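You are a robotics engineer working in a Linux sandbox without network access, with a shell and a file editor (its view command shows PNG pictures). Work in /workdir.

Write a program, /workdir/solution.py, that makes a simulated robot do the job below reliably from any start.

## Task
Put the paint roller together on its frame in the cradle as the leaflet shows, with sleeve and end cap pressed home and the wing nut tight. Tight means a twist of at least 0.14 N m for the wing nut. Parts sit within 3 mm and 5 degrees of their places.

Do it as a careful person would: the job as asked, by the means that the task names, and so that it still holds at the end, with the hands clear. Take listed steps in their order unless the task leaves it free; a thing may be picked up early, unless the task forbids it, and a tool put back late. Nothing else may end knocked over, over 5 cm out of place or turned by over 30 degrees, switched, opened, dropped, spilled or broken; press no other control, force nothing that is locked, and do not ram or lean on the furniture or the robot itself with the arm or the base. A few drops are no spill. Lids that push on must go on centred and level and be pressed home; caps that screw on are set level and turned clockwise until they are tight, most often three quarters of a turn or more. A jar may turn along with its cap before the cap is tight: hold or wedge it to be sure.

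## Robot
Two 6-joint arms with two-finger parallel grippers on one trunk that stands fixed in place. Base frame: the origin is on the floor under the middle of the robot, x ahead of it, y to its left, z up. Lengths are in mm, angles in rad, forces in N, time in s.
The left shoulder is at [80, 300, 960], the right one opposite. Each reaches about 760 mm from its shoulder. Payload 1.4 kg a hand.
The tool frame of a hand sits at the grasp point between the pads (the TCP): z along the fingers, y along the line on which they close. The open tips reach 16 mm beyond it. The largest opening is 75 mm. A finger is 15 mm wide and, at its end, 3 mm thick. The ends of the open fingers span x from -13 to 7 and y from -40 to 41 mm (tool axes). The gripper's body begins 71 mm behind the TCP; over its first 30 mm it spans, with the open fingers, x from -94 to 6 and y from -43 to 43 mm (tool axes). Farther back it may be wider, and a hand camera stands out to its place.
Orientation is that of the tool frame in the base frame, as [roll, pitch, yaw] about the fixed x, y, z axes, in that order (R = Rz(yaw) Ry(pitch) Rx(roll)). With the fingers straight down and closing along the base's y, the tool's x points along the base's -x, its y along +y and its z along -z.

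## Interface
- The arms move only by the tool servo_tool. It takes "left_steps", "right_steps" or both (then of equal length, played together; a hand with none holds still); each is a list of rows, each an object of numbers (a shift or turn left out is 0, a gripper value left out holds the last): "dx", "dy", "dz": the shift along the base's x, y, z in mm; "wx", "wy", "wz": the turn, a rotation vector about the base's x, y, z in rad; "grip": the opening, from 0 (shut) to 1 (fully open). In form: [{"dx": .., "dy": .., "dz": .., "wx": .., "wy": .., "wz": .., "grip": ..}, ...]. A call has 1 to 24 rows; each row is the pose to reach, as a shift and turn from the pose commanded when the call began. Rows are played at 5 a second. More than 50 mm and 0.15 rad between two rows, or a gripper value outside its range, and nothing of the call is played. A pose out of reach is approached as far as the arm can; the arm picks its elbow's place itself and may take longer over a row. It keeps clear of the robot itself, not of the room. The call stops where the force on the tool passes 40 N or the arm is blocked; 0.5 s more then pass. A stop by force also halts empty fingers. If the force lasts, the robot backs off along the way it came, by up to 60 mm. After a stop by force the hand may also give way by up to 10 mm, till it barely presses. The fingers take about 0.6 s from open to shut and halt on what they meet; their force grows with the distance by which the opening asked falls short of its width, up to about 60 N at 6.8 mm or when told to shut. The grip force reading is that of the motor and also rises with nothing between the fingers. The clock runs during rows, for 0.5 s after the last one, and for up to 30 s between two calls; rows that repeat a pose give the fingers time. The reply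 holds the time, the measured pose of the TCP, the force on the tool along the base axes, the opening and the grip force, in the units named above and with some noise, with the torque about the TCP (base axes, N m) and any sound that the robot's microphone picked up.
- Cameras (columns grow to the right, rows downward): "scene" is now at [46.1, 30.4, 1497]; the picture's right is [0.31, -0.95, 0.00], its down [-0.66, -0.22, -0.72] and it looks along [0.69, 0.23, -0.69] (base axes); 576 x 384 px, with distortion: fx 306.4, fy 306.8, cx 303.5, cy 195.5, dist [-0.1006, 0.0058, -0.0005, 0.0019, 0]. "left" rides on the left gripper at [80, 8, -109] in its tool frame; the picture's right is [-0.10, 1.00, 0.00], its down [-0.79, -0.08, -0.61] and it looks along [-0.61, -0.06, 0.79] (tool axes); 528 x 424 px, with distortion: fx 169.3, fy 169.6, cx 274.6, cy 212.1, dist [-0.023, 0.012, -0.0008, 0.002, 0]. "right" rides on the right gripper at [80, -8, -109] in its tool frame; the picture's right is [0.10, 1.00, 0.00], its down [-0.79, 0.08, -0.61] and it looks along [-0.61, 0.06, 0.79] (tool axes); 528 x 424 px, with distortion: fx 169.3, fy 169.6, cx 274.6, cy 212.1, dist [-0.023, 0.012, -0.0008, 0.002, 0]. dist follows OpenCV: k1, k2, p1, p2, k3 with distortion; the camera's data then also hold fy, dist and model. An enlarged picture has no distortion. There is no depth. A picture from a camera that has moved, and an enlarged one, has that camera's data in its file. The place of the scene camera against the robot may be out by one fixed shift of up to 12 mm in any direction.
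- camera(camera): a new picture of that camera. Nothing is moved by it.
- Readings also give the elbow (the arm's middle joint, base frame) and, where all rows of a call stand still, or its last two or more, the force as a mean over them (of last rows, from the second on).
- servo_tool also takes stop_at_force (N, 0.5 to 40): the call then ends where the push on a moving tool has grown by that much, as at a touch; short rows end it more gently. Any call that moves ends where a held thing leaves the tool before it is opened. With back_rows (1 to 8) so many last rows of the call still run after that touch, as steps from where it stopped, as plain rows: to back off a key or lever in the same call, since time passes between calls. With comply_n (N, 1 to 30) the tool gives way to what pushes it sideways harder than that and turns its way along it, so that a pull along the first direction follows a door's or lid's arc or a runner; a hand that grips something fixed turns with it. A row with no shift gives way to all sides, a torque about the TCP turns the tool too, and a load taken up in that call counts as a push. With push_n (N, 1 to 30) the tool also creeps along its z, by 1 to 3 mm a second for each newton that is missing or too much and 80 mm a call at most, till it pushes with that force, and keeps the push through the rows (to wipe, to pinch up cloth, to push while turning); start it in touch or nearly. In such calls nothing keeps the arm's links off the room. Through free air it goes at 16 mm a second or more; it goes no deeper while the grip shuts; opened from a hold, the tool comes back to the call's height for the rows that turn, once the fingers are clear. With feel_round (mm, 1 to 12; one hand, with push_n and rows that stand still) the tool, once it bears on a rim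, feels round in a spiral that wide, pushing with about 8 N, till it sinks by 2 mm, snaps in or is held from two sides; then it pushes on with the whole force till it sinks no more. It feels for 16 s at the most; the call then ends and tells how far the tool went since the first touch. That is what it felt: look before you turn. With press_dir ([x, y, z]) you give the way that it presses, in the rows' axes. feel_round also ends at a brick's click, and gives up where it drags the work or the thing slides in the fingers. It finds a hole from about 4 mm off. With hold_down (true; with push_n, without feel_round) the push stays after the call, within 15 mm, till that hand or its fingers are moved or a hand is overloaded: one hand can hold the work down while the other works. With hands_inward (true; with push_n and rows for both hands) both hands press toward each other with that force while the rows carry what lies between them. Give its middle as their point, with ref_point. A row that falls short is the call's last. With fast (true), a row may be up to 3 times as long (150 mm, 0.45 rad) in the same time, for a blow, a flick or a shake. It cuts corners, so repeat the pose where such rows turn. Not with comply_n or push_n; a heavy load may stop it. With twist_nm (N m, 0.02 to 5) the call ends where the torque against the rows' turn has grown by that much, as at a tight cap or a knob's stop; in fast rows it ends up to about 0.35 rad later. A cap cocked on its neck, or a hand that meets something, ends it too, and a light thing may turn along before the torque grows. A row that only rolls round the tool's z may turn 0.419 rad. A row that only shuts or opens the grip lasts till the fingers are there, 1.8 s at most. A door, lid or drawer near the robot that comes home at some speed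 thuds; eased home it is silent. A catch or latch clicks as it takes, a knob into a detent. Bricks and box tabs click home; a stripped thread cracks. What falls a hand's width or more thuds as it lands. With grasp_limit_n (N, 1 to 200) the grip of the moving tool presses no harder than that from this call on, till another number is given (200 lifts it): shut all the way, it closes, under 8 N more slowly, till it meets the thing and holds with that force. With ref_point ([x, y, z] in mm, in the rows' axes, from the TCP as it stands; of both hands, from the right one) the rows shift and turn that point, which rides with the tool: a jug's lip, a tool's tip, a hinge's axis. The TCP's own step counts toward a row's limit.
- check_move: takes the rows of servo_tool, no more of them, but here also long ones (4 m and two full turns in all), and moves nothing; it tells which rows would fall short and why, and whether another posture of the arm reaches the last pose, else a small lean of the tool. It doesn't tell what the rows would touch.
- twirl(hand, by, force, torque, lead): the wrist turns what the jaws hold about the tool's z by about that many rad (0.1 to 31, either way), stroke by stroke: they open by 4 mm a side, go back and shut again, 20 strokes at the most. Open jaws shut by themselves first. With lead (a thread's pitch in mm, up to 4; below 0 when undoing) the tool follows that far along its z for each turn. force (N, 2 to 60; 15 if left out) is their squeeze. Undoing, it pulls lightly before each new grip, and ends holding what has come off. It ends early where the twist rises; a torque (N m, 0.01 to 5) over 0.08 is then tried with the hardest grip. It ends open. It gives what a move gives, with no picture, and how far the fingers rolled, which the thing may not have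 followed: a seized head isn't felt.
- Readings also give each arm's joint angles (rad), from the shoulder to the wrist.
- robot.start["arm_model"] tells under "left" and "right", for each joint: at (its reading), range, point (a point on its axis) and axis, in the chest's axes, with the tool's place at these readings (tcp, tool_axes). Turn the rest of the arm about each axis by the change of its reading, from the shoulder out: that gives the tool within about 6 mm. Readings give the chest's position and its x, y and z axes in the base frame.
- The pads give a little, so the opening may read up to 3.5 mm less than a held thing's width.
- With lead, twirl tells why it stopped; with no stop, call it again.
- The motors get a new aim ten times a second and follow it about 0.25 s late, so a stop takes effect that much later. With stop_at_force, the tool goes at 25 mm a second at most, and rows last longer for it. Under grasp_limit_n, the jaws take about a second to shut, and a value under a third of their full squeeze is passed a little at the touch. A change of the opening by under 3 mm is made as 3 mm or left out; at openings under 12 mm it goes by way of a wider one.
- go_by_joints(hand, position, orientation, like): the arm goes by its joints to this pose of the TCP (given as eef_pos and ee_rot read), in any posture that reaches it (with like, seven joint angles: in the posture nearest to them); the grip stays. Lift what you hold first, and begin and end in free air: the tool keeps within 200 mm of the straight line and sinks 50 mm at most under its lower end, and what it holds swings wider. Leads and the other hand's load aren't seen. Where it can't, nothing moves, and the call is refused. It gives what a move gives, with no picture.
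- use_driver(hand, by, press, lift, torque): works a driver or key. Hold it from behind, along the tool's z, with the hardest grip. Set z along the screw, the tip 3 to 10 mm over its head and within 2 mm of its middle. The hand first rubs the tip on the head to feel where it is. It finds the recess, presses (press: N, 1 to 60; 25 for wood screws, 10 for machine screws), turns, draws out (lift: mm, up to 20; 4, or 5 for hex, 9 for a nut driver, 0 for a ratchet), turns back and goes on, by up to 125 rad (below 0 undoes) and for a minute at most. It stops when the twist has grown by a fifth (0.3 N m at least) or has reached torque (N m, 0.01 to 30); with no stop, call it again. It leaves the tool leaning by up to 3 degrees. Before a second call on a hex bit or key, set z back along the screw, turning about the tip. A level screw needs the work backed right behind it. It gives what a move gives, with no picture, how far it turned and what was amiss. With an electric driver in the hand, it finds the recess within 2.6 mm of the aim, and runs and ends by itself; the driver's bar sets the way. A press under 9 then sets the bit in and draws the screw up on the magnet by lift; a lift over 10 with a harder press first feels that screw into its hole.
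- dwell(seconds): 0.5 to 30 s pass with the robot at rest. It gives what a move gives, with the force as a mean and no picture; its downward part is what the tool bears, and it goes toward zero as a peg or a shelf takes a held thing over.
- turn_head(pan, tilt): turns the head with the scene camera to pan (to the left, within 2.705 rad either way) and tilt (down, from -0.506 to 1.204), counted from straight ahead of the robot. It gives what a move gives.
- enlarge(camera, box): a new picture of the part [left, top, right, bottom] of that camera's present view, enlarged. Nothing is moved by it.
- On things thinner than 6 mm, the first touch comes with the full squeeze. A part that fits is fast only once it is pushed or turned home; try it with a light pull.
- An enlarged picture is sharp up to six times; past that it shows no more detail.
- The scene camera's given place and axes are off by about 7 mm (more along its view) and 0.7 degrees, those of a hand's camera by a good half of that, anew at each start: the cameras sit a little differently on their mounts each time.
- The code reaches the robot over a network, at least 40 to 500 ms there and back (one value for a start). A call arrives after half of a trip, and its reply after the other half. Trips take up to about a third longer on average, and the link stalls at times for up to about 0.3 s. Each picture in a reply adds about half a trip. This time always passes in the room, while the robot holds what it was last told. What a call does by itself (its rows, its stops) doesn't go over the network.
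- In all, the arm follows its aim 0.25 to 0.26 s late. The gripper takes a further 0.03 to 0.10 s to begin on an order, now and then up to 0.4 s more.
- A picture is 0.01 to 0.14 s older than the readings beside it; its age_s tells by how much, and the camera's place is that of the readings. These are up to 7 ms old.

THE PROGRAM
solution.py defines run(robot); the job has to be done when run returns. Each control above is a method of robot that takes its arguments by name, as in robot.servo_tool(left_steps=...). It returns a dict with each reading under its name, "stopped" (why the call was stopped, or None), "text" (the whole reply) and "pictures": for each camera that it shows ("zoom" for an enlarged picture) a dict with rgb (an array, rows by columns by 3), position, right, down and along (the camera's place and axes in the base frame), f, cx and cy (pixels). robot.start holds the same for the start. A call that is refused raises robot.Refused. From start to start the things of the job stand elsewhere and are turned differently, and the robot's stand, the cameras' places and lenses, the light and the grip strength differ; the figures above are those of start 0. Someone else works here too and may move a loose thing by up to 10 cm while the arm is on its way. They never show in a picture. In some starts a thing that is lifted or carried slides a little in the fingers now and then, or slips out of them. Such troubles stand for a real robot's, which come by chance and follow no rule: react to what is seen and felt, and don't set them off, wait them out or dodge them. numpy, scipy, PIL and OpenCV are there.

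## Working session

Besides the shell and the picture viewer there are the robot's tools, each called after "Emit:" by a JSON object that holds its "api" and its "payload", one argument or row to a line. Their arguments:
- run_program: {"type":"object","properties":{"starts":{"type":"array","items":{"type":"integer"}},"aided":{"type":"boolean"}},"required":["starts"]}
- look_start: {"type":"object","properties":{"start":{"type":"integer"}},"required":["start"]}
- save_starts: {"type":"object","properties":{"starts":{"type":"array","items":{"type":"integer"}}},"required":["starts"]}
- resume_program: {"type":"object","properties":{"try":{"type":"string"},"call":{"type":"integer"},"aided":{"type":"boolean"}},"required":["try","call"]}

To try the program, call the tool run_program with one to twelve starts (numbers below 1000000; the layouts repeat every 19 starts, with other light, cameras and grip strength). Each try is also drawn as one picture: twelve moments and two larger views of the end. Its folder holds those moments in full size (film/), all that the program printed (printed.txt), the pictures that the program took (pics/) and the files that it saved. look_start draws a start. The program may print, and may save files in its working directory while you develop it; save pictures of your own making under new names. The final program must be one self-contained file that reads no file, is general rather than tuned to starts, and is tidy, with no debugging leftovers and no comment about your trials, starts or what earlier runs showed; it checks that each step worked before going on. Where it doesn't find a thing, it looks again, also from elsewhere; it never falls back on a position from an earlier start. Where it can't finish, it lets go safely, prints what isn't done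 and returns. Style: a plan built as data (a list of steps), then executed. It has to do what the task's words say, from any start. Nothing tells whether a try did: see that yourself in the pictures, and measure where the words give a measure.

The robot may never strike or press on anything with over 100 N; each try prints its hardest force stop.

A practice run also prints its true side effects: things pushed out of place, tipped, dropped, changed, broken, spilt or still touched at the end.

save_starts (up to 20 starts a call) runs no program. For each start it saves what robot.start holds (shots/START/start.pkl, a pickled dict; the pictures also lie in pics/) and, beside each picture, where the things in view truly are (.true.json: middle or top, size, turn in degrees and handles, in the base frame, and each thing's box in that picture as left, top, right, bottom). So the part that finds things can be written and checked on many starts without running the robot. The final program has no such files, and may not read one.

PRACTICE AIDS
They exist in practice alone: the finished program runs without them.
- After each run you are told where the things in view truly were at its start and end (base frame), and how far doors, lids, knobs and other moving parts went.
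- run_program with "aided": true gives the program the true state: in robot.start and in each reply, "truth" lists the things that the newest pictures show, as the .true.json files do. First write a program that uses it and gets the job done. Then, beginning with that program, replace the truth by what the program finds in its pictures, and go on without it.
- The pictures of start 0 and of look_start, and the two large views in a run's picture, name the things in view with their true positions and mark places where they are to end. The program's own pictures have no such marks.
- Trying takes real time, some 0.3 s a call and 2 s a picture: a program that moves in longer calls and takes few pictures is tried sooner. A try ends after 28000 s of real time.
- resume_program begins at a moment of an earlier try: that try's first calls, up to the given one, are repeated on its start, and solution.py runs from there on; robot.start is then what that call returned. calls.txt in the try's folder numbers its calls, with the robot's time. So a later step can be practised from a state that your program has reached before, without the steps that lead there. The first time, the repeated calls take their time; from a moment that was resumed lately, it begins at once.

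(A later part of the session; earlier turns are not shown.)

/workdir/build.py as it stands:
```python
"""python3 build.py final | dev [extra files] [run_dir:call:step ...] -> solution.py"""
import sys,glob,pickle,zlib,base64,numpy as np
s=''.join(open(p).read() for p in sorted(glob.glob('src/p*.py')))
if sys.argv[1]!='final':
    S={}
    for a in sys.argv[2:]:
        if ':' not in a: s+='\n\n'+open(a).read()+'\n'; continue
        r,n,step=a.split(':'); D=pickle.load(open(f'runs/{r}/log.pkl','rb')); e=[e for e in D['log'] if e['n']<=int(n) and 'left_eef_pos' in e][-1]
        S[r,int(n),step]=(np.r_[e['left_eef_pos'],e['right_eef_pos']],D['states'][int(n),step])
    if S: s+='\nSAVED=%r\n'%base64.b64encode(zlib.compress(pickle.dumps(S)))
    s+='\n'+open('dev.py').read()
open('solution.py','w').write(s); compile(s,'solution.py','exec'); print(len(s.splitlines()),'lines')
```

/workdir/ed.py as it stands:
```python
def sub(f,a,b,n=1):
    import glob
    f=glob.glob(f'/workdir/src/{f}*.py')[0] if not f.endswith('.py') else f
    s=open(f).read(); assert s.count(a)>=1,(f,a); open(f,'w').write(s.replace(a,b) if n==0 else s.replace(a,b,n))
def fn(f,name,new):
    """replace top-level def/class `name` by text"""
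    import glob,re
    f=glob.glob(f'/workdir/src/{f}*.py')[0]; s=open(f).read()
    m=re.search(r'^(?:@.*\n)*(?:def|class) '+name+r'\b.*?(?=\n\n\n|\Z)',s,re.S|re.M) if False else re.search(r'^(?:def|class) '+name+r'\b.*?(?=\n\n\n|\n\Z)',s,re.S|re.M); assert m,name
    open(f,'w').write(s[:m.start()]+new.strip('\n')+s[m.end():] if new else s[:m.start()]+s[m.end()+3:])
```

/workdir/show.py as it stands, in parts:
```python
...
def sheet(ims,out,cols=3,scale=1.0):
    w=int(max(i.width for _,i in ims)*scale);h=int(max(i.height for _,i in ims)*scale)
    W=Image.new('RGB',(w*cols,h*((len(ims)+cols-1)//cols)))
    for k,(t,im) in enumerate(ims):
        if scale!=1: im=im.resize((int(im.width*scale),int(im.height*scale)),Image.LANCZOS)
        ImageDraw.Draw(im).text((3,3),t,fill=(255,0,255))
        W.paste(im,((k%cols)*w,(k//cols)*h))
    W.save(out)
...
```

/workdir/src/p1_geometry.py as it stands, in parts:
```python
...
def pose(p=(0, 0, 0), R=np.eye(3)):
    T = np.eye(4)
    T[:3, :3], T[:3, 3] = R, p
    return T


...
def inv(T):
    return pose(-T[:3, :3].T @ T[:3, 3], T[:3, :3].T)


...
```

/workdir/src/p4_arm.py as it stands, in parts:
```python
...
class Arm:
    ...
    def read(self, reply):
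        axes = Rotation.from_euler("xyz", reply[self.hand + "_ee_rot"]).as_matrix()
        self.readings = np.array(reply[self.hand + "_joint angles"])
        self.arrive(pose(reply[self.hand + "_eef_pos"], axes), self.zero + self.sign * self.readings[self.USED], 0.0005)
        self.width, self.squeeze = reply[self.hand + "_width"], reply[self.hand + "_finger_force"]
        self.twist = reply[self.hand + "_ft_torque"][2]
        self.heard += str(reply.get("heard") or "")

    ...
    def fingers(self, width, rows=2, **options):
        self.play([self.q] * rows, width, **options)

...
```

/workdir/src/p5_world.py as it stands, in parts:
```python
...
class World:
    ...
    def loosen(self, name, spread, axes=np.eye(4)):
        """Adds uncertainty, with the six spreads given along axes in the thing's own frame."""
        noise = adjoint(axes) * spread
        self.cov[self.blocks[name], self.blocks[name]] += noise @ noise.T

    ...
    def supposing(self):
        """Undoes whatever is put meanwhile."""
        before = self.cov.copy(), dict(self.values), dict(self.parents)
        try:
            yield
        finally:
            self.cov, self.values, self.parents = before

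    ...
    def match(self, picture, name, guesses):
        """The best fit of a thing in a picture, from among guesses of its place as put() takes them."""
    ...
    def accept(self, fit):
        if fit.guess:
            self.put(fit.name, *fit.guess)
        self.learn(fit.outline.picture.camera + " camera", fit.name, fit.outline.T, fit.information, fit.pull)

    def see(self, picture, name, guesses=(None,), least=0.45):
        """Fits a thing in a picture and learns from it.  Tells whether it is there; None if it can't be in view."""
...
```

```bash
cd /workdir; cat > e1.py <<'E'
from ed import *
fn('p8','see_held','''
def see_held(world, picture, name):
    """Fits a part that is in a hand.  That hand's own camera also tells whether it has slid in the fingers."""
    hand, held = world.parents[name], world.values[name]
    if picture.camera != hand:
        return world.see(picture, name)
    pads = inv(held)[:3, 3]
    world.loosen(name, [0.3, 0.1, 0.3, 0.003, 0.006, 0.003], pose(pads, held[:3, :3].T))
    with world.supposing():
        slid = world.match(picture, name, [(hand, held, [7, 1, 7, 0.06, 0.25, 0.06], pads)])
    if slid is None or slid.merit < 0.45:
        return world.see(picture, name)
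    if not world.see(picture, name, least=max(slid.merit - 0.12, 0.45)):
        world.accept(slid)
    return True
''')
E
python3 e1.py; sed -n '/> pick (sleeve/,/> find_top\|try_cap/p' runs/051_start81/notes.txt | head -20; grep -h "measure\|STOP" <(sed -n '/> press (end cap/,/mount (bush/p' runs/04[789]_*/notes.txt runs/051_*/notes.txt) | awk '{printf "%s ", ($3=="STOP"?"STOP":$5)} END{print ""}'
```

```text
[121 t249] > pick (sleeve,l/92*/60,T[676. -74. 768.])
[137 t284]    held [ 5.98  2.14  4.52  0.02 -0.24 -1.42] w 8.10
[137 t284] > set_down (sleeve,T[432.  12. 740.])
[157 t317] > survey ()
[160 t322]     choose = (r/60/8,T[443.   6. 740.],None)
[160 t322] > pick (sleeve,r/60/8,T[443.   6. 740.])
[186 t368]    held [ 0.14 -0.62  0.8  -0.62 -0.54 -0.66] w 55.10
[186 t368] > set_down (sleeve,T[432.  12. 740.])
[195 t382] > survey ()
[198 t387] > survey ()
[199 t387]     choose = (r/24/24,T[ 478. -164.  740.],None)
[199 t387] > pick (end cap,r/24/24,T[ 478. -164.  740.])
[215 t414]    held [-1.5  -0.    0.77 -0.07  0.87  0.31] w 45.10
[215 t414] > try_cap ()
[284 t518] > pick (sleeve,l/60/60,T[432.  13. 740.])
[298 t547]    held [-0.1   0.39 -0.35  0.47  0.21 -0.1 ] w 55.10
[298 t547] > thread (sleeve)
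[304 t557]    at [ -1.17  -1.28 221.97] lean [-0.    0.29] w 55.10
[307 t564]    at [-1.48 -1.76 89.22] lean [-0.14  0.36] w 55.10
[314 t572]    at [-1.07 -1.64 82.03] lean [0.02 0.25] w 55.10
1.54 1.59 0.31 0.43 0.49 0.50 0.50 0.53 1.45 1.55 0.50 0.50 0.32 0.39 0.45 0.48 0.46 0.39 0.43 0.39 0.31 0.47 0.46 0.54 0.65 0.50 0.53 0.45 0.50 0.45 14.22 STOP 0.55 0.46 0.50 0.42 0.33 0.47 0.52 0.44 0.54 0.47 0.42 0.52 0.50 0.44 1.66 1.53 0.37 0.28 2.14 0.50 0.56 0.32 0.35 0.55 0.48 0.43 0.58 0.51 0.48 0.41 0.49 0.40 0.63 0.34 0.48 14.39 STOP 0.46 0.53 0.50 0.61 0.34 0.67 0.44 0.45 0.41 0.31 0.35 0.46 0.22 0.42 0.42 0.43 1.46 1.51 0.39 0.34 0.68 0.55 0.40 0.32 
```

```bash
cd /workdir; python3 build.py final; python3 -m pyflakes solution.py 2>&1 | head; awk 'length>120' solution.py | wc -l; cp solution.py old/final_1400.py
```

```text
2165 lines
python3.13: No module named pyflakes
1
```

Emit:
{"api": "run_program", "payload": {
  "starts": [95,99,102,105,108,111,112,113,119,125,128,129],
  "aided": false
}}

```text
start 95: the program ran to its end; ended at 1116 s after 673 calls; force stops 0; side effects: none; picture: runs/052_start95/film.png
truly, at the start (base frame, mm): roller hub middle [463.0, -45.0, 752.0], turned -159.0 degrees; spacer tube middle [452.0, 207.0, 776.0], turned 96.0 degrees; brass bush middle [500.0, -109.0, 744.0], turned 44.0 degrees; roller sleeve middle [603.0, 357.0, 768.0], turned 129.0 degrees; roller end cap middle [505.0, 101.0, 753.0], turned -31.0 degrees; wing nut middle [597.0, -27.0, 749.0], turned 149.0 degrees; paint stirring stick middle [548.0, -590.0, 912.0], turned -93.0 degrees; roller frame middle [660.0, -7.0, 846.0], turned -90.0 degrees
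truly, at the end (base frame, mm): roller hub middle [660.0, 95.0, 805.0], turned -141.0 degrees; spacer tube middle [660.0, 95.0, 853.0], turned 96.0 degrees; brass bush middle [660.0, 95.0, 920.0], turned 62.0 degrees; roller sleeve middle [660.0, 95.0, 853.0], turned -104.0 degrees; roller end cap middle [660.0, 95.0, 902.0], turned -20.0 degrees; wing nut middle [660.0, 95.0, 936.0], turned 125.0 degrees; paint stirring stick middle [548.0, -590.0, 912.0], turned -93.0 degrees
The roller is assembled and its wing nut is tight.

start 99: the program ran to its end; ended at 1395 s after 726 calls; force stops 0; side effects: none; picture: runs/052_start99/film.png
truly, at the start (base frame, mm): roller hub middle [407.0, 146.0, 752.0], turned 66.0 degrees; spacer tube middle [540.0, 285.0, 776.0], turned -116.0 degrees; brass bush middle [415.0, -44.0, 744.0], turned -29.0 degrees; roller sleeve middle [401.0, 276.0, 768.0], turned -174.0 degrees; roller end cap middle [388.0, -121.0, 753.0], turned 49.0 degrees; wing nut middle [460.0, -130.0, 749.0], turned -175.0 degrees; roller frame middle [560.0, 43.0, 846.0], turned -90.0 degrees; paint stirring stick middle [448.0, -540.0, 912.0], turned -93.0 degrees; desk fan speed dial middle [687.0, -442.0, 957.0], turned to 0.0 degrees (shut 0.0, open 120.0); top left paint counter drawer middle [576.0, -560.0, 779.0], slid to 0.0 (shut 0.0, open 475.0); desk fan middle [753.0, -418.0, 1109.0], turned -70.0 degrees; paint roller leaflet middle [772.0, 64.0, 873.0], turned -89.0 degrees
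truly, at the end (base frame, mm): roller hub middle [560.0, 146.0, 805.0], turned 62.0 degrees; spacer tube middle [560.0, 146.0, 853.0], turned -131.0 degrees; brass bush middle [561.0, 146.0, 921.0], turned -6.0 degrees; roller sleeve middle [560.0, 146.0, 853.0], turned -111.0 degrees; roller end cap middle [561.0, 146.0, 903.0], turned 53.0 degrees; wing nut middle [560.0, 145.0, 936.0], turned 130.0 degrees; paint stirring stick middle [448.0, -540.0, 912.0], turned -93.0 degrees
truly, parts that move: desk fan speed dial turns from 0 (shut) to 120 (open) degrees: 0 at the start, 0 to 0 on the way, 0 at the end; top left paint counter drawer slides from 0 (shut) to 475 (open) mm: 0 at the start, 0 to 0 on the way, 0 at the end
The roller is assembled and its wing nut is tight.

start 102: the program ran to its end; ended at 1192 s after 707 calls; force stops 0; side effects: none; picture: runs/052_start102/film.png
truly, at the start (base frame, mm): roller hub middle [682.0, 114.0, 752.0], turned -96.0 degrees; spacer tube middle [556.0, 353.0, 776.0], turned 25.0 degrees; brass bush middle [538.0, 119.0, 744.0], turned -49.0 degrees; roller sleeve middle [559.0, 208.0, 768.0], turned 6.0 degrees; roller end cap middle [470.0, -165.0, 753.0], turned -28.0 degrees; wing nut middle [482.0, -9.0, 749.0], turned 116.0 degrees; roller frame middle [610.0, -57.0, 846.0], turned -90.0 degrees; paint stirring stick middle [498.0, -640.0, 912.0], turned -93.0 degrees; desk fan speed dial middle [737.0, -542.0, 957.0], turned to 0.0 degrees (shut 0.0, open 120.0); top left paint counter drawer middle [626.0, -660.0, 779.0], slid to 0.0 (shut 0.0, open 475.0)
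truly, at the end (base frame, mm): roller hub middle [610.0, 45.0, 805.0], turned -124.0 degrees; spacer tube middle [610.0, 45.0, 853.0], turned -16.0 degrees; brass bush middle [610.0, 45.0, 920.0], turned -55.0 degrees; roller sleeve middle [610.0, 45.0, 853.0], turned -125.0 degrees; roller end cap middle [610.0, 45.0, 902.0], turned 17.0 degrees; wing nut middle [610.0, 45.0, 936.0], turned 120.0 degrees; paint stirring stick middle [498.0, -640.0, 912.0], turned -93.0 degrees
truly, parts that move: desk fan speed dial turns from 0 (shut) to 120 (open) degrees: 0 at the start, 0 to 0 on the way, 0 at the end; top left paint counter drawer slides from 0 (shut) to 475 (open) mm: 0 at the start, 0 to 0 on the way, 0 at the end
The roller is assembled and its wing nut is tight.

start 105: the program ran to its end; ended at 1269 s after 699 calls; force stops 0; side effects: none; picture: runs/052_start105/film.png
truly, at the start (base frame, mm): roller hub middle [558.0, 362.0, 752.0], turned -166.0 degrees; spacer tube middle [572.0, 230.0, 776.0], turned 134.0 degrees; brass bush middle [513.0, 166.0, 744.0], turned -178.0 degrees; roller sleeve middle [637.0, 324.0, 768.0], turned 8.0 degrees; roller end cap middle [493.0, -58.0, 753.0], turned 105.0 degrees; wing nut middle [374.0, 131.0, 749.0], turned -86.0 degrees; paint stirring stick middle [498.0, -540.0, 912.0], turned -93.0 degrees; roller frame middle [610.0, 43.0, 846.0], turned -90.0 degrees; top left paint counter drawer middle [626.0, -560.0, 779.0], slid to 0.0 (shut 0.0, open 475.0)
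truly, at the end (base frame, mm): roller hub middle [610.0, 146.0, 805.0], turned 169.0 degrees; spacer tube middle [610.0, 146.0, 853.0], turned 129.0 degrees; brass bush middle [610.0, 146.0, 920.0], turned -172.0 degrees; roller sleeve middle [610.0, 146.0, 853.0], turned -93.0 degrees; roller end cap middle [610.0, 146.0, 902.0], turned -51.0 degrees; wing nut middle [610.0, 145.0, 936.0], turned 130.0 degrees; paint stirring stick middle [498.0, -540.0, 912.0], turned -93.0 degrees
truly, parts that move: top left paint counter drawer slides from 0 (shut) to 475 (open) mm: 0 at the start, 0 to 0 on the way, 0 at the end
find_top: stopped in row 6 (left hand): the held thing left the tool; the commanded pose is now the measured one
The roller is assembled and its wing nut is tight.

start 108: the program ran to its end; ended at 1805 s after 1009 calls; force stops 0; side effects: pr cap is still touched; picture: runs/052_start108/film.png
truly, at the start (base frame, mm): roller hub middle [324.0, -154.0, 752.0], turned 106.0 degrees; spacer tube middle [589.0, 93.0, 776.0], turned -59.0 degrees; brass bush middle [413.0, -57.0, 744.0], turned 25.0 degrees; roller sleeve middle [461.0, 225.0, 768.0], turned -79.0 degrees; roller end cap middle [343.0, -35.0, 753.0], turned 61.0 degrees; wing nut middle [464.0, -387.0, 749.0], turned 142.0 degrees; roller frame middle [510.0, -157.0, 846.0], turned -90.0 degrees; desk fan speed dial middle [637.0, -642.0, 957.0], turned to 0.0 degrees (shut 0.0, open 120.0)
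truly, at the end (base frame, mm): roller hub middle [510.0, -55.0, 805.0], turned 126.0 degrees; spacer tube middle [510.0, -55.0, 853.0], turned -86.0 degrees; brass bush middle [413.0, -57.0, 744.0], turned 25.0 degrees; roller sleeve middle [510.0, -55.0, 853.0], turned -32.0 degrees; wing nut middle [464.0, -387.0, 749.0], turned 142.0 degrees; roller frame middle [510.0, -157.0, 846.0], turned -90.0 degrees
truly, parts that move: desk fan speed dial turns from 0 (shut) to 120 (open) degrees: 0 at the start, 0 to 0 on the way, 0 at the end; top left paint counter drawer slides from 0 (shut) to 475 (open) mm: 0 at the start, 0 to 0 on the way, 0 at the end; desk fan vanes turns from 0 (shut) to 180 (open) degrees: 0 at the start, 0 to 0 on the way, 0 at the end
mount: stopped in row 6 (left hand): the held thing left the tool; the commanded pose is now the measured one
mount: the end cap isn't seen
mount: the end cap isn't seen
mount: the end cap isn't seen
mount: the end cap isn't seen
mount: the end cap isn't seen
mount: the end cap isn't seen
mount: the end cap isn't seen
Not done: mount end cap
Not done: press end cap
Not done: mount bush
Not done: mount wing nut
Not done: tighten
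Not done: inspect

start 111: the program ran to its end; ended at 1259 s after 718 calls; force stops 0; side effects: none; picture: runs/052_start111/film.png
truly, at the start (base frame, mm): roller hub middle [515.0, 165.0, 752.0], turned 7.0 degrees; spacer tube middle [473.0, 47.0, 776.0], turned -159.0 degrees; brass bush middle [430.0, -159.0, 744.0], turned -15.0 degrees; roller sleeve middle [635.0, 95.0, 768.0], turned 95.0 degrees; roller end cap middle [382.0, 4.0, 753.0], turned -61.0 degrees; wing nut middle [522.0, -322.0, 749.0], turned -177.0 degrees; roller frame middle [560.0, -107.0, 846.0], turned -90.0 degrees; paint stirring stick middle [448.0, -690.0, 912.0], turned -93.0 degrees; desk fan speed dial middle [687.0, -592.0, 957.0], turned to 0.0 degrees (shut 0.0, open 120.0)
truly, at the end (base frame, mm): roller hub middle [560.0, -6.0, 805.0], turned 2.0 degrees; spacer tube middle [560.0, -6.0, 853.0], turned -169.0 degrees; brass bush middle [560.0, -6.0, 920.0], turned 20.0 degrees; roller sleeve middle [560.0, -6.0, 853.0], turned 147.0 degrees; roller end cap middle [560.0, -6.0, 902.0], turned -79.0 degrees; wing nut middle [560.0, -5.0, 936.0], turned 120.0 degrees; roller frame middle [560.0, -107.0, 846.0], turned -90.0 degrees; paint stirring stick middle [448.0, -690.0, 912.0], turned -93.0 degrees
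truly, parts that move: desk fan speed dial turns from 0 (shut) to 120 (open) degrees: 0 at the start, 0 to 0 on the way, 0 at the end; top left paint counter drawer slides from 0 (shut) to 475 (open) mm: 0 at the start, 0 to 0 on the way, 0 at the end; desk fan vanes turns from 0 (shut) to 180 (open) degrees: 0 at the start, 0 to 0 on the way, 0 at the end; second left paint counter drawer slides from 0 (shut) to 475 (open) mm: 0 at the start, 0 to 0 on the way, 0 at the end
mount: the bush isn't where it was
The roller is assembled and its wing nut is tight.

start 112: the program ran to its end; ended at 1136 s after 689 calls; force stops 0; side effects: none; picture: runs/052_start112/film.png
truly, at the start (base frame, mm): roller hub middle [417.0, -4.0, 752.0], turned -169.0 degrees; spacer tube middle [546.0, 75.0, 776.0], turned -155.0 degrees; brass bush middle [487.0, -270.0, 744.0], turned 93.0 degrees; roller sleeve middle [433.0, 278.0, 768.0], turned -114.0 degrees; roller end cap middle [367.0, -128.0, 753.0], turned 56.0 degrees; wing nut middle [451.0, -173.0, 749.0], turned 119.0 degrees; roller frame middle [560.0, -107.0, 846.0], turned -90.0 degrees; paint stirring stick middle [448.0, -690.0, 912.0], turned -93.0 degrees; desk fan speed dial middle [687.0, -592.0, 957.0], turned to 0.0 degrees (shut 0.0, open 120.0); paint roller leaflet middle [777.0, 106.0, 873.0], turned -82.0 degrees
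truly, at the end (base frame, mm): roller hub middle [560.0, -5.0, 805.0], turned -156.0 degrees; spacer tube middle [561.0, -5.0, 853.0], turned -164.0 degrees; brass bush middle [560.0, -5.0, 920.0], turned 118.0 degrees; roller sleeve middle [560.0, -5.0, 853.0], turned -113.0 degrees; roller end cap middle [560.0, -5.0, 902.0], turned 91.0 degrees; wing nut middle [560.0, -5.0, 936.0], turned 60.0 degrees; roller frame middle [560.0, -107.0, 846.0], turned -90.0 degrees; paint stirring stick middle [448.0, -690.0, 912.0], turned -93.0 degrees
truly, parts that move: desk fan speed dial turns from 0 (shut) to 120 (open) degrees: 0 at the start, 0 to 0 on the way, 0 at the end; top left paint counter drawer slides from 0 (shut) to 475 (open) mm: 0 at the start, 0 to 0 on the way, 0 at the end
The roller is assembled and its wing nut is tight.

start 113: the program ran to its end; ended at 1602 s after 907 calls; force stops 0; side effects: none; picture: runs/052_start113/film.png
truly, at the start (base frame, mm): roller hub middle [421.0, 61.0, 752.0], turned -132.0 degrees; spacer tube middle [695.0, 302.0, 776.0], turned 4.0 degrees; brass bush middle [372.0, 150.0, 744.0], turned -66.0 degrees; roller sleeve middle [517.0, 163.0, 768.0], turned 171.0 degrees; roller end cap middle [402.0, -225.0, 753.0], turned 148.0 degrees; wing nut middle [478.0, -47.0, 749.0], turned 45.0 degrees; roller frame middle [560.0, -107.0, 846.0], turned -90.0 degrees; paint stirring stick middle [448.0, -690.0, 912.0], turned -93.0 degrees; desk fan speed dial middle [687.0, -592.0, 957.0], turned to 0.0 degrees (shut 0.0, open 120.0)
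truly, at the end (base frame, mm): roller hub middle [560.0, -4.0, 805.0], turned -153.0 degrees; brass bush middle [560.0, -4.0, 920.0], turned -94.0 degrees; roller sleeve middle [560.0, -4.0, 853.0], turned -87.0 degrees; roller end cap middle [560.0, -4.0, 902.0], turned -169.0 degrees; wing nut middle [560.0, -5.0, 936.0], turned 59.0 degrees; roller frame middle [560.0, -107.0, 846.0], turned -90.0 degrees; paint stirring stick middle [448.0, -690.0, 912.0], turned -93.0 degrees
truly, parts that move: desk fan speed dial turns from 0 (shut) to 120 (open) degrees: 0 at the start, 0 to 0 on the way, 0 at the end
mount: stopped in row 6 (left hand): the held thing left the tool; the commanded pose is now the measured one
mount: stopped in row 6 (right hand): the held thing left the tool; the commanded pose is now the measured one
The roller is assembled and its wing nut is tight.

start 119: the program ran to its end; ended at 1415 s after 785 calls; force stops 0; side effects: none; picture: runs/052_start119/film.png
truly, at the start (base frame, mm): roller hub middle [542.0, 243.0, 752.0], turned -74.0 degrees; spacer tube middle [555.0, 123.0, 776.0], turned -132.0 degrees; brass bush middle [493.0, -376.0, 744.0], turned 124.0 degrees; roller sleeve middle [690.0, -32.0, 768.0], turned 166.0 degrees; roller end cap middle [478.0, -168.0, 753.0], turned -143.0 degrees; wing nut middle [508.0, -291.0, 749.0], turned 107.0 degrees; roller frame middle [610.0, -157.0, 846.0], turned -90.0 degrees
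truly, at the end (base frame, mm): roller hub middle [610.0, -55.0, 805.0], turned -117.0 degrees; brass bush middle [610.0, -55.0, 920.0], turned 159.0 degrees; roller sleeve middle [610.0, -55.0, 853.0], turned -179.0 degrees; roller end cap middle [610.0, -55.0, 902.0], turned -129.0 degrees; wing nut middle [610.0, -55.0, 936.0], turned 115.0 degrees; roller frame middle [610.0, -157.0, 846.0], turned -90.0 degrees
truly, parts that move: desk fan speed dial turns from 0 (shut) to 120 (open) degrees: 0 at the start, 0 to 0 on the way, 0 at the end; top left paint counter drawer slides from 0 (shut) to 475 (open) mm: 0 at the start, 0 to 0 on the way, 0 at the end; second left paint counter drawer slides from 0 (shut) to 475 (open) mm: 0 at the start, 0 to 0 on the way, 0 at the end; desk fan vanes turns from 0 (shut) to 180 (open) degrees: 0 at the start, 0 to 0 on the way, 0 at the end
The roller is assembled and its wing nut is tight.

start 125: the program ran to its end; ended at 1470 s after 827 calls; force stops 0; side effects: none; picture: runs/052_start125/film.png
truly, at the start (base frame, mm): roller hub middle [445.0, 103.0, 752.0], turned -52.0 degrees; spacer tube middle [577.0, 375.0, 776.0], turned -83.0 degrees; brass bush middle [524.0, 163.0, 744.0], turned 123.0 degrees; roller sleeve middle [552.0, 260.0, 768.0], turned -21.0 degrees; roller end cap middle [439.0, -41.0, 753.0], turned 114.0 degrees; wing nut middle [529.0, -67.0, 749.0], turned -1.0 degrees; paint stirring stick middle [498.0, -590.0, 912.0], turned -93.0 degrees; roller frame middle [610.0, -7.0, 846.0], turned -90.0 degrees
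truly, at the end (base frame, mm): roller hub middle [610.0, 96.0, 805.0], turned -29.0 degrees; spacer tube middle [610.0, 96.0, 853.0], turned -97.0 degrees; brass bush middle [610.0, 96.0, 920.0], turned 141.0 degrees; roller sleeve middle [610.0, 96.0, 853.0], turned 173.0 degrees; roller end cap middle [610.0, 96.0, 902.0], turned 79.0 degrees; wing nut middle [610.0, 95.0, 936.0], turned 122.0 degrees; paint stirring stick middle [498.0, -590.0, 912.0], turned -93.0 degrees
truly, parts that move: desk fan speed dial turns from 0 (shut) to 120 (open) degrees: 0 at the start, 0 to 0 on the way, 0 at the end; top left paint counter drawer slides from 0 (shut) to 475 (open) mm: 0 at the start, 0 to 0 on the way, 0 at the end; second left paint counter drawer slides from 0 (shut) to 475 (open) mm: 0 at the start, 0 to 0 on the way, 0 at the end
mount: stopped in row 6 (right hand): the held thing left the tool; the commanded pose is now the measured one
The roller is assembled and its wing nut is tight.

start 128: the program ran to its end; ended at 518 s after 276 calls; force stops 0; side effects: none; picture: runs/052_start128/film.png
truly, at the start (base frame, mm): roller hub middle [389.0, 49.0, 752.0], turned 48.0 degrees; spacer tube middle [642.0, -48.0, 776.0], turned -101.0 degrees; brass bush middle [438.0, -251.0, 744.0], turned -134.0 degrees; roller sleeve middle [611.0, 156.0, 768.0], turned 36.0 degrees; roller end cap middle [494.0, 254.0, 753.0], turned -12.0 degrees; wing nut middle [508.0, 24.0, 749.0], turned 96.0 degrees; roller frame middle [560.0, -57.0, 846.0], turned -90.0 degrees; paint stirring stick middle [448.0, -640.0, 912.0], turned -93.0 degrees; desk fan speed dial middle [687.0, -542.0, 957.0], turned to 0.0 degrees (shut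 0.0, open 120.0); top left paint counter drawer middle [576.0, -660.0, 779.0], slid to 0.0 (shut 0.0, open 475.0); desk fan middle [753.0, -518.0, 1109.0], turned -70.0 degrees
truly, at the end (base frame, mm): roller hub middle [560.0, 45.0, 805.0], turned 60.0 degrees; spacer tube middle [642.0, -48.0, 776.0], turned -101.0 degrees; brass bush middle [438.0, -251.0, 744.0], turned -134.0 degrees; roller sleeve middle [611.0, 156.0, 768.0], turned 36.0 degrees; roller end cap middle [494.0, 254.0, 753.0], turned -12.0 degrees; wing nut middle [508.0, 24.0, 749.0], turned 96.0 degrees; paint stirring stick middle [448.0, -640.0, 912.0], turned -93.0 degrees; roller frame middle [560.0, -57.0, 846.0], turned -90.0 degrees
truly, parts that move: desk fan speed dial turns from 0 (shut) to 120 (open) degrees: 0 at the start, 0 to 0 on the way, 0 at the end; top left paint counter drawer slides from 0 (shut) to 475 (open) mm: 0 at the start, 0 to 0 on the way, 0 at the end; desk fan vanes turns from 0 (shut) to 180 (open) degrees: 0 at the start, 0 to 0 on the way, 0 at the end
mount: the spacer tube isn't where it was
mount: the spacer tube isn't where it was
mount: no hand can get at the spacer tube
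mount: no hand can get at the spacer tube
mount: no hand can get at the spacer tube
mount: the spacer tube isn't seen
mount: the spacer tube isn't where it was
mount: the spacer tube isn't where it was
Not done: mount spacer tube
Not done: find_top
Not done: mount sleeve
Not done: press sleeve
Not done: mount end cap
Not done: press end cap
Not done: mount bush
Not done: mount wing nut
Not done: tighten
Not done: inspect

start 129: the program ran to its end; ended at 1431 s after 721 calls; force stops 0; side effects: none; picture: runs/052_start129/film.png
truly, at the start (base frame, mm): roller hub middle [504.0, 219.0, 752.0], turned -134.0 degrees; spacer tube middle [500.0, -2.0, 776.0], turned 77.0 degrees; brass bush middle [491.0, -214.0, 744.0], turned -156.0 degrees; roller sleeve middle [505.0, 100.0, 768.0], turned 154.0 degrees; roller end cap middle [484.0, -127.0, 753.0], turned 61.0 degrees; wing nut middle [515.0, -57.0, 749.0], turned -169.0 degrees; roller frame middle [610.0, -157.0, 846.0], turned -90.0 degrees
truly, at the end (base frame, mm): roller hub middle [610.0, -54.0, 805.0], turned -161.0 degrees; spacer tube middle [610.0, -54.0, 853.0], turned 60.0 degrees; brass bush middle [610.0, -55.0, 921.0], turned -142.0 degrees; roller sleeve middle [610.0, -54.0, 853.0], turned -136.0 degrees; roller end cap middle [610.0, -55.0, 903.0], turned 60.0 degrees; wing nut middle [610.0, -55.0, 936.0], turned 110.0 degrees; roller frame middle [610.0, -157.0, 846.0], turned -90.0 degrees
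The roller is assembled and its wing nut is tight.
```

```bash
cd /workdir; ls runs/052_start108 runs/052_start108/film; grep -n "left the tool" runs/052_start108/calls.txt | cut -c1-200; ls runs/052_start128/pics | grep png | tr '\n' ' ' | cut -c1-2500; head -50 runs/052_start128/calls.txt | cut -c1-140
```

```text
runs/052_start108:
calls.txt
film
film.png
pics
printed.txt
solution.py

runs/052_start108/film:
00_0s.png
01_51s.png
02_101s.png
03_171s.png
04_267s.png
05_419s.png
06_645s.png
07_803s.png
08_995s.png
09_1225s.png
10_1511s.png
11_1805s.png
000_left.png 000_right.png 000_scene.png 007_scene.png 008_zoom.png 009_zoom.png 010_zoom.png 013_zoom.png 017_zoom.png 020_zoom.png 022_zoom.png 025_zoom.png 028_zoom.png 029_zoom.png 030_zoom.png 032_zoom.png 034_zoom.png 035_zoom.png 037_zoom.png 038_zoom.png 040_zoom.png 041_zoom.png 043_zoom.png 044_zoom.png 048_zoom.png 051_zoom.png 056_zoom.png 058_zoom.png 062_zoom.png 068_zoom.png 069_zoom.png 070_zoom.png 072_zoom.png 073_zoom.png 078_zoom.png 079_zoom.png 085_zoom.png 086_zoom.png 088_zoom.png 089_zoom.png 094_zoom.png 095_zoom.png 099_zoom.png 102_zoom.png 105_zoom.png 108_zoom.png 111_zoom.png 112_zoom.png 113_zoom.png 114_zoom.png 115_zoom.png 117_zoom.png 118_zoom.png 119_zoom.png 120_zoom.png 121_zoom.png 122_zoom.png 123_zoom.png 126_right.png 127_zoom.png 128_zoom.png 129_zoom.png 130_zoom.png 134_left.png 135_zoom.png 136_zoom.png 137_zoom.png 138_zoom.png 142_left.png 143_zoom.png 145_zoom.png 146_zoom.png 147_zoom.png 148_zoom.png 149_zoom.png 150_zoom.png 151_zoom.png 152_zoom.png 153_zoom.png 155_zoom.png 156_zoom.png 157_zoom.png 159_right.png 160_zoom.png 161_zoom.png 162_zoom.png 163_zoom.png 167_left.png 168_zoom.png 169_zoom.png 170_zoom.png 171_zoom.png 175_left.png 176_zoom.png 177_zoom.png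 179_zoom.png 180_zoom.png 181_zoom.png 182_zoom.png 183_zoom.png 184_zoom.png 185_zoom.png 186_zoom.png 187_zoom.png 188_zoom.png 190_zoom.png 191_zoom.png 193_right.png 194_zoom.png 195_zoom.png 196_zoom.png 197_zoom.png 201_left.png 202_zoom.png 203_zoom.png 204_zoom.png 206_zoom.png 207_zoom.png 208_zoom.png 209_zoom.png 210_zoom.png 211_zoom.png 212_zoom.png 213_zoom.png 214_zoom.png 215_zoom.png 216_zoom.png 217_zoom.png 220_right.png 221_zoom.png 222_zoom.png 223_zoom.png 224_zoom.png 227_left.png 229_zoom.png 230_zoom.png 231_zoom.png 232_zoom.png 235_left.png 236_zoom.png 237_zoom.png 238_zoom.png 239_zoom.png 244_right.png 245_zoom.png 250_left.png 251_zoom.png 252_zoom.png 253_zoom.png 256_right.png 257_zoom.png 258_zoom.png 259_zoom.png 263_right.png 264_zoom.png 265_zoom.png 266_zoom.png 267_zoom.png 271_left.png 272_zoom.png 273_zoom.png 275_zoom.png 279_right.png 280_zoom.png 281_zoom.png 282_zoom.png 283_zoom.png 287_left.png 288_zoom.png 289_zoom.png 290_zoom.png 293_left.png 294_zoom.png 295_zoom.png 296_zoom.png 297_zoom.png 302_right.png 305_zoom.png 306_zoom.png 307_zoom.png 308_zoom.png 310_zoom.png 312_zoom.png 313_zoom.png 316_zoom.png 
1 0.9 s go_by_joints
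2 4.2 s servo_tool
3 5.2 s go_by_joints
4 8.5 s servo_tool
5 9.9 s turn_head
6 10.1 s camera
7 10.5 s enlarge
8 11.2 s enlarge
9 12.6 s enlarge
10 18.4 s servo_tool
11 18.6 s enlarge
12 22.9 s servo_tool
13 26.3 s servo_tool
14 26.5 s enlarge
15 31.6 s servo_tool
16 31.8 s enlarge
17 36.5 s servo_tool
18 36.7 s enlarge
19 41.2 s servo_tool
20 41.4 s enlarge
21 46.3 s servo_tool
22 46.5 s enlarge
23 46.9 s enlarge
24 51.6 s enlarge
25 58.4 s enlarge
26 62.9 s enlarge
27 65.6 s enlarge
28 67.6 s enlarge
29 71.7 s enlarge
30 75.0 s enlarge
31 78.1 s enlarge
32 80.3 s enlarge
33 84.7 s enlarge
34 90.2 s servo_tool
35 90.5 s enlarge
36 92.1 s servo_tool
37 94.3 s servo_tool
38 94.5 s enlarge
39 96.1 s servo_tool
40 97.4 s servo_tool
41 98.7 s servo_tool
42 99.0 s enlarge
43 100.6 s servo_tool
44 100.8 s enlarge
45 103.0 s servo_tool
46 105.0 s servo_tool
47 105.2 s enlarge
48 109.1 s servo_tool
49 110.8 s servo_tool
50 115.0 s servo_tool
```

View /workdir/runs/052_start108/film.png

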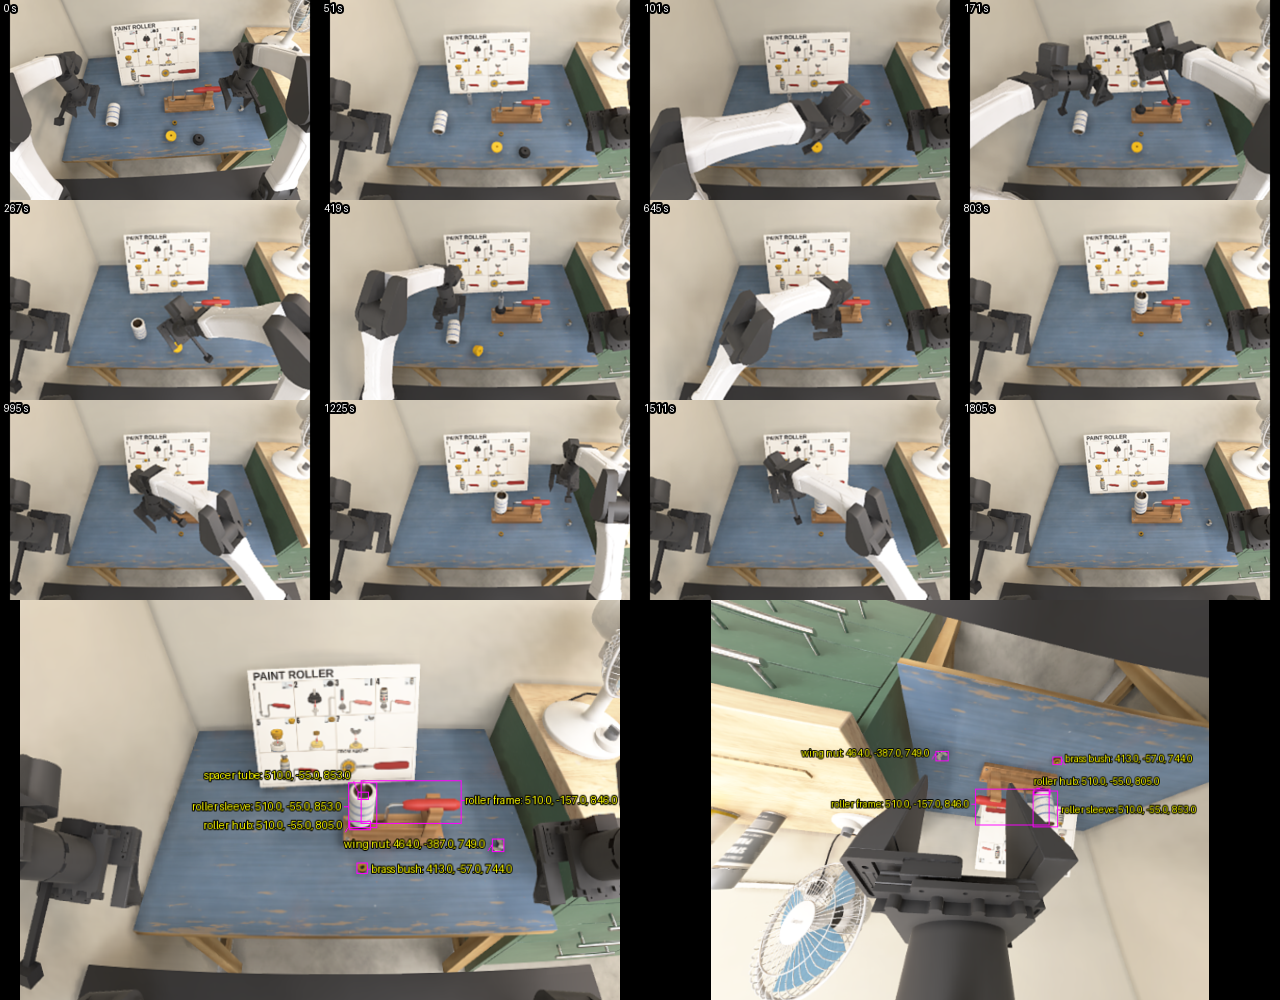

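```bash
cd /workdir; cat > sh2.py <<'E'
import sys,glob
from PIL import Image
from show import sheet
r,sel=sys.argv[1],sys.argv[2]
fs=sorted(glob.glob(f'runs/{r}/pics/*.png'),key=lambda f:int(f.split('/')[-1].split('_')[0]))
ims=[(f.split('/')[-1],Image.open(f).convert('RGB')) for f in fs if any(int(p.split('-')[0])<=int(f.split('/')[-1].split('_')[0])<=int(p.split('-')[-1]) for p in sel.split(','))]
sheet(ims,sys.argv[3],int(sys.argv[4]),float(sys.argv[5]))
E
python3 sh2.py 052_start128 '28-45,85-123' v/m1.png 6 0.55; awk '$2>570 && $2<720' runs/052_start108/calls.txt | tr '\n' ';' | cut -c1-2500; python3 - <<'E'
import json,glob
fs=sorted(glob.glob('/workdir/runs/052_start108/pics/*.json'),key=lambda f:int(f.split('/')[-1].split('_')[0]))
print(open(fs[100]).read()[:600])
E
```

```text
371 570.8 s enlarge;372 572.3 s enlarge;373 576.4 s servo_tool;374 580.6 s servo_tool;375 580.7 s camera;376 581.1 s enlarge;377 582.4 s enlarge;378 583.9 s enlarge;379 585.0 s enlarge;380 590.2 s servo_tool;381 594.4 s servo_tool;382 594.5 s camera;383 594.9 s enlarge;384 596.9 s enlarge;385 597.9 s enlarge;386 603.4 s servo_tool;387 606.4 s servo_tool;388 609.4 s servo_tool;389 609.4 s camera;390 609.8 s enlarge;391 610.8 s enlarge;392 612.6 s enlarge;393 613.4 s enlarge;394 617.0 s servo_tool;395 620.2 s servo_tool;396 622.1 s servo_tool;397 626.1 s servo_tool;398 626.2 s camera;399 626.6 s enlarge;400 627.9 s enlarge;401 629.6 s enlarge;402 631.1 s enlarge;403 634.2 s servo_tool;404 637.8 s servo_tool;405 642.6 s servo_tool;406 642.7 s camera;407 643.1 s enlarge;408 645.0 s enlarge;409 650.7 s servo_tool;410 653.4 s servo_tool;411 653.5 s camera;412 653.9 s enlarge;413 654.0 s enlarge;414 655.0 s enlarge;415 656.4 s enlarge;416 660.7 s servo_tool;417 666.1 s servo_tool;418 666.9 s servo_tool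;419 667.0 s camera;420 667.4 s enlarge;421 674.3 s servo_tool;422 675.1 s servo_tool;423 679.2 s servo_tool;424 679.3 s camera;425 679.6 s enlarge;426 680.4 s enlarge;427 682.3 s enlarge;428 684.2 s enlarge;429 689.4 s servo_tool;430 692.3 s servo_tool;431 695.9 s servo_tool;432 696.0 s camera;433 696.3 s enlarge;434 697.5 s enlarge;435 698.5 s enlarge;436 699.7 s enlarge;437 704.2 s servo_tool;438 707.4 s servo_tool;439 710.6 s servo_tool;440 710.7 s camera;441 711.1 s enlarge;442 712.1 s enlarge;443 713.1 s enlarge;444 714.0 s enlarge;445 718.6 s servo_tool;
{"position": [289.8, 160.7, 859.2], "right": [0.0223, 0.9995, 0.024], "down": [0.2784, -0.0292, 0.96], "along": [0.9602, -0.0147, -0.2789], "f": 340.0, "cx": 547.0, "cy": 192.9, "age_s": 0.034}
```

View /workdir/v/m1.png

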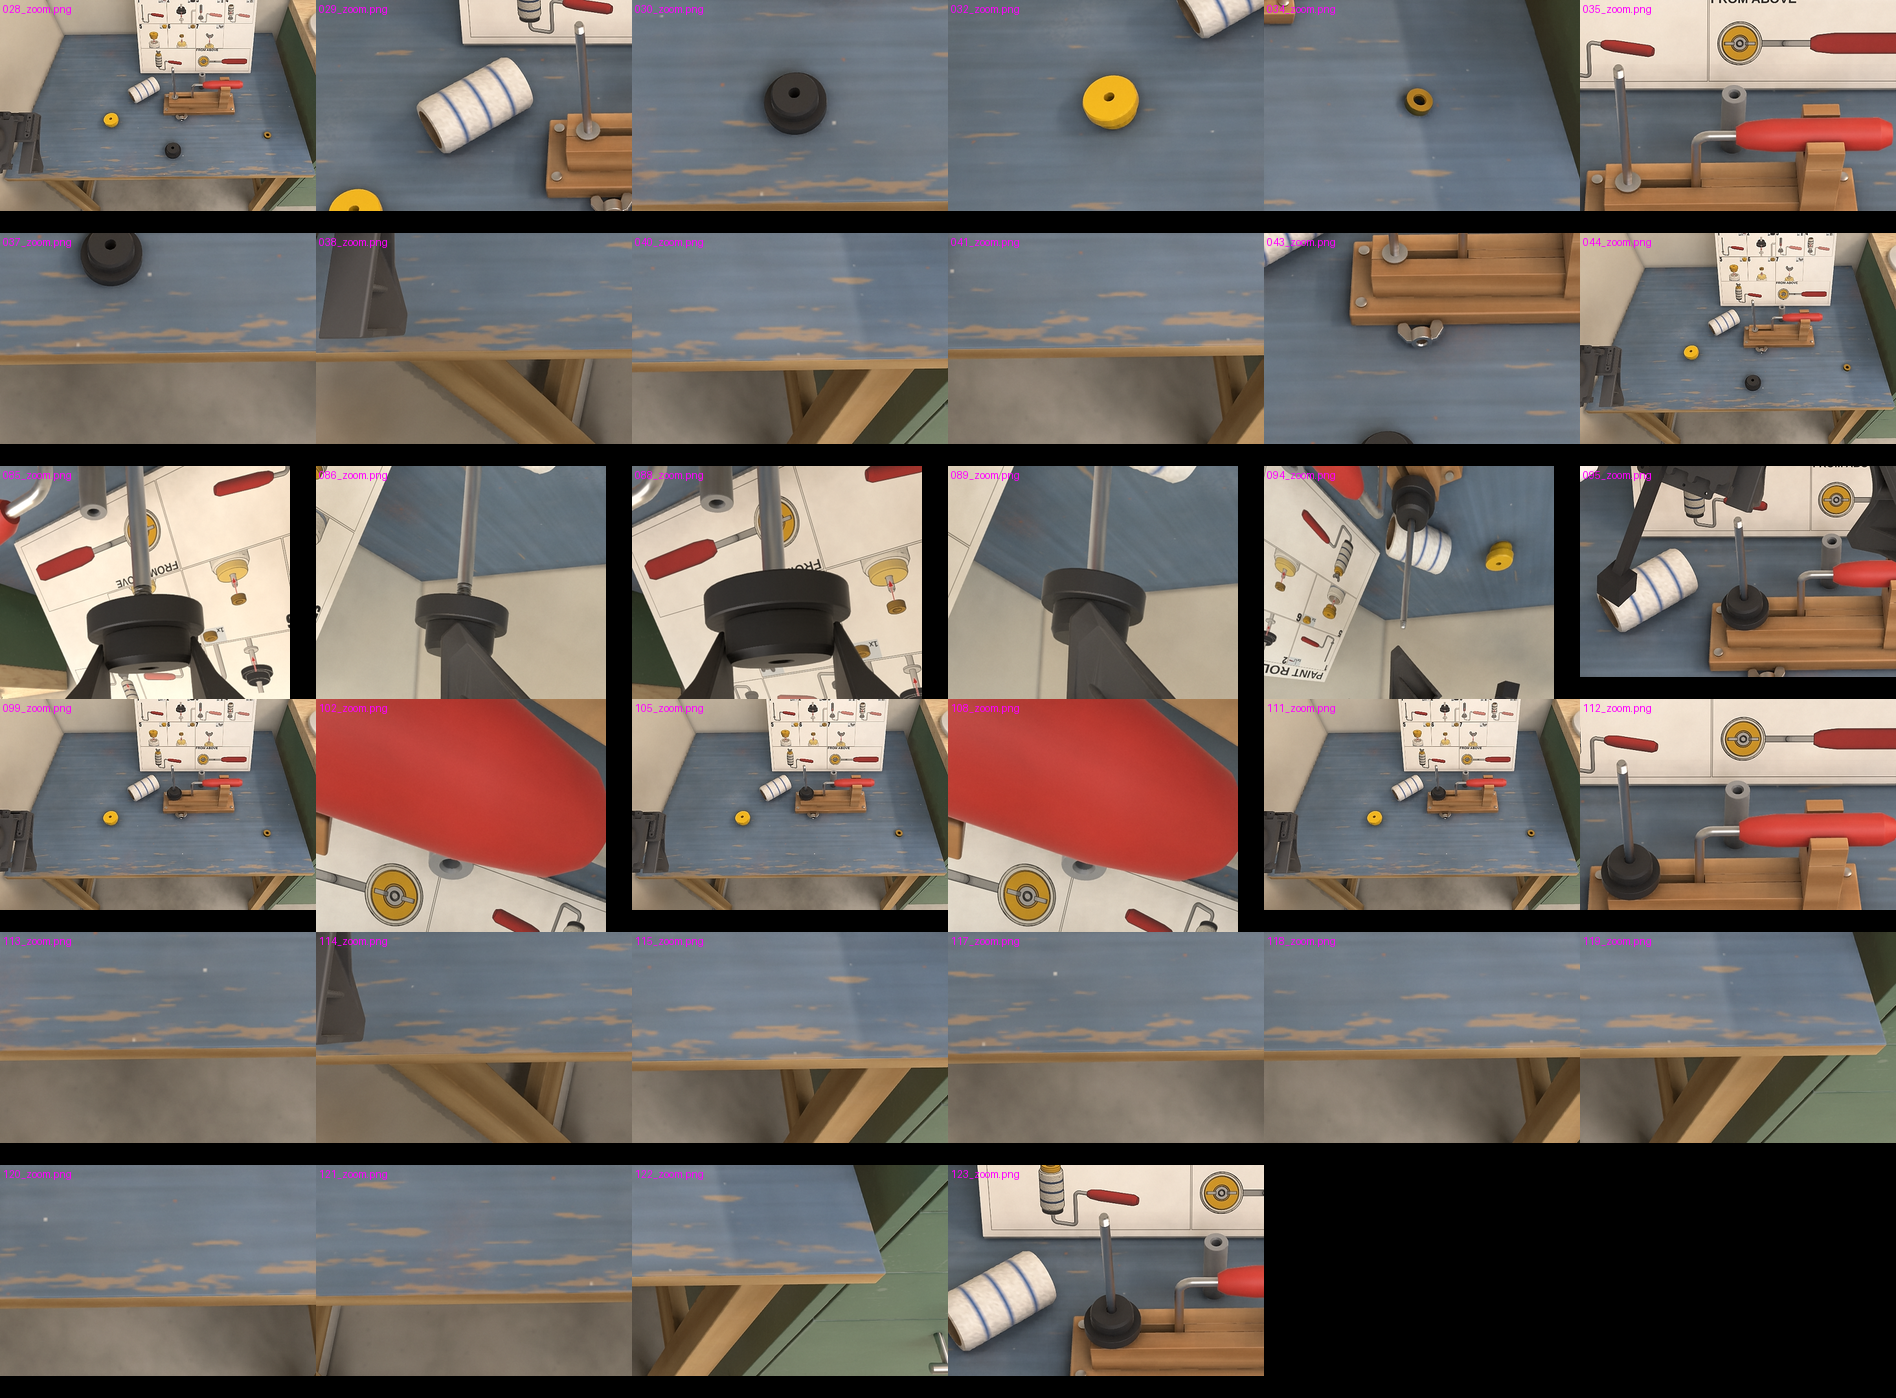

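```bash
cd /workdir; python3 sh2.py 052_start128 '126-143,159-177,302-316' v/m1.png 7 0.5; ls runs/052_start108/pics | grep png | awk -F_ '$1>330 && $1<440' | tr '\n' ' '; sed -n '/> mount (spacer/,/thread (spacer/p' runs/051_start90/notes.txt runs/048_start52/notes.txt; awk '$2>520 && $2<570' runs/052_start108/calls.txt | tr '\n' ';'
```

```text
331_zoom.png 332_zoom.png 334_zoom.png 335_zoom.png 339_zoom.png 340_zoom.png 345_zoom.png 346_zoom.png 347_zoom.png 349_zoom.png 350_zoom.png 360_zoom.png 361_zoom.png 364_zoom.png 365_zoom.png 368_zoom.png 369_zoom.png 371_zoom.png 372_zoom.png 373_zoom.png 376_zoom.png 380_zoom.png 382_zoom.png 387_zoom.png 389_zoom.png 397_zoom.png 398_zoom.png 399_zoom.png 400_zoom.png 402_zoom.png 403_zoom.png 404_zoom.png 405_zoom.png 406_zoom.png 407_zoom.png 408_zoom.png 409_zoom.png 412_right.png 413_zoom.png 414_zoom.png 415_zoom.png 416_zoom.png 419_left.png 420_zoom.png 422_zoom.png 423_zoom.png 424_zoom.png 427_left.png 428_zoom.png 429_zoom.png 430_zoom.png 434_right.png 435_zoom.png 436_zoom.png 437_zoom.png 439_zoom.png [84 t185] > mount (spacer tube)
[84 t185] > survey ()
[87 t197]     choose = (r/70/40,T[643. -50. 740.],T[379.  14. 740.])
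[87 t197] > pick (spacer tube,r/70/40,T[643. -50. 740.])
[102 t223]    held [-0.78  0.11  0.51  0.1   0.    0.03] w 20.90
[102 t223] > set_down (spacer tube,T[379.  14. 740.])
[113 t244] > survey ()
[116 t248]     choose = (l/52/44,T[381.  14. 740.],None)
[116 t248] > pick (spacer tube,l/52/44,T[381.  14. 740.])
[127 t271]    held [ 1.57  0.18 -0.6   0.1  -1.39  0.05] w 20.70
[127 t271] > thread (spacer tube)
[69 t148] > mount (spacer tube)
[69 t148] > survey ()
[72 t159]     choose = (r/70/40,T[648. -46. 740.],T[ 393. -128.  740.])
[72 t159] > pick (spacer tube,r/70/40,T[648. -46. 740.])
[85 t184]    held [-1.05 -0.12 -0.27 -0.05  1.21 -0.03] w 20.40
[85 t184] > set_down (spacer tube,T[ 393. -128.  740.])
[97 t206] > survey ()
[100 t209]     choose = (l/52/44,T[ 398. -128.  740.],None)
[100 t209] > pick (spacer tube,l/52/44,T[ 398. -128.  740.])
[112 t234]    held [ 2.85 -0.3  -0.75 -0.44 -2.31  0.09] w 20.70
[112 t234] > thread (spacer tube)
335 522.9 s servo_tool;336 524.0 s servo_tool;337 524.1 s enlarge;338 526.4 s servo_tool;339 526.5 s enlarge;340 528.0 s servo_tool;341 529.2 s servo_tool;342 530.4 s servo_tool;343 531.6 s servo_tool;344 531.7 s enlarge;345 533.1 s servo_tool;346 533.2 s enlarge;347 535.2 s servo_tool;348 537.0 s servo_tool;349 537.8 s go_by_joints;350 539.6 s servo_tool;351 541.0 s servo_tool;352 546.4 s servo_tool;353 547.6 s servo_tool;354 547.7 s enlarge;355 548.0 s enlarge;356 550.1 s enlarge;357 552.0 s enlarge;358 554.0 s enlarge;359 555.2 s enlarge;360 556.9 s enlarge;361 558.2 s enlarge;362 559.5 s enlarge;363 561.1 s enlarge;364 562.4 s enlarge;365 563.7 s enlarge;366 565.1 s go_by_joints;367 568.3 s servo_tool;368 568.4 s camera;369 568.8 s enlarge;370 569.6 s enlarge;
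```

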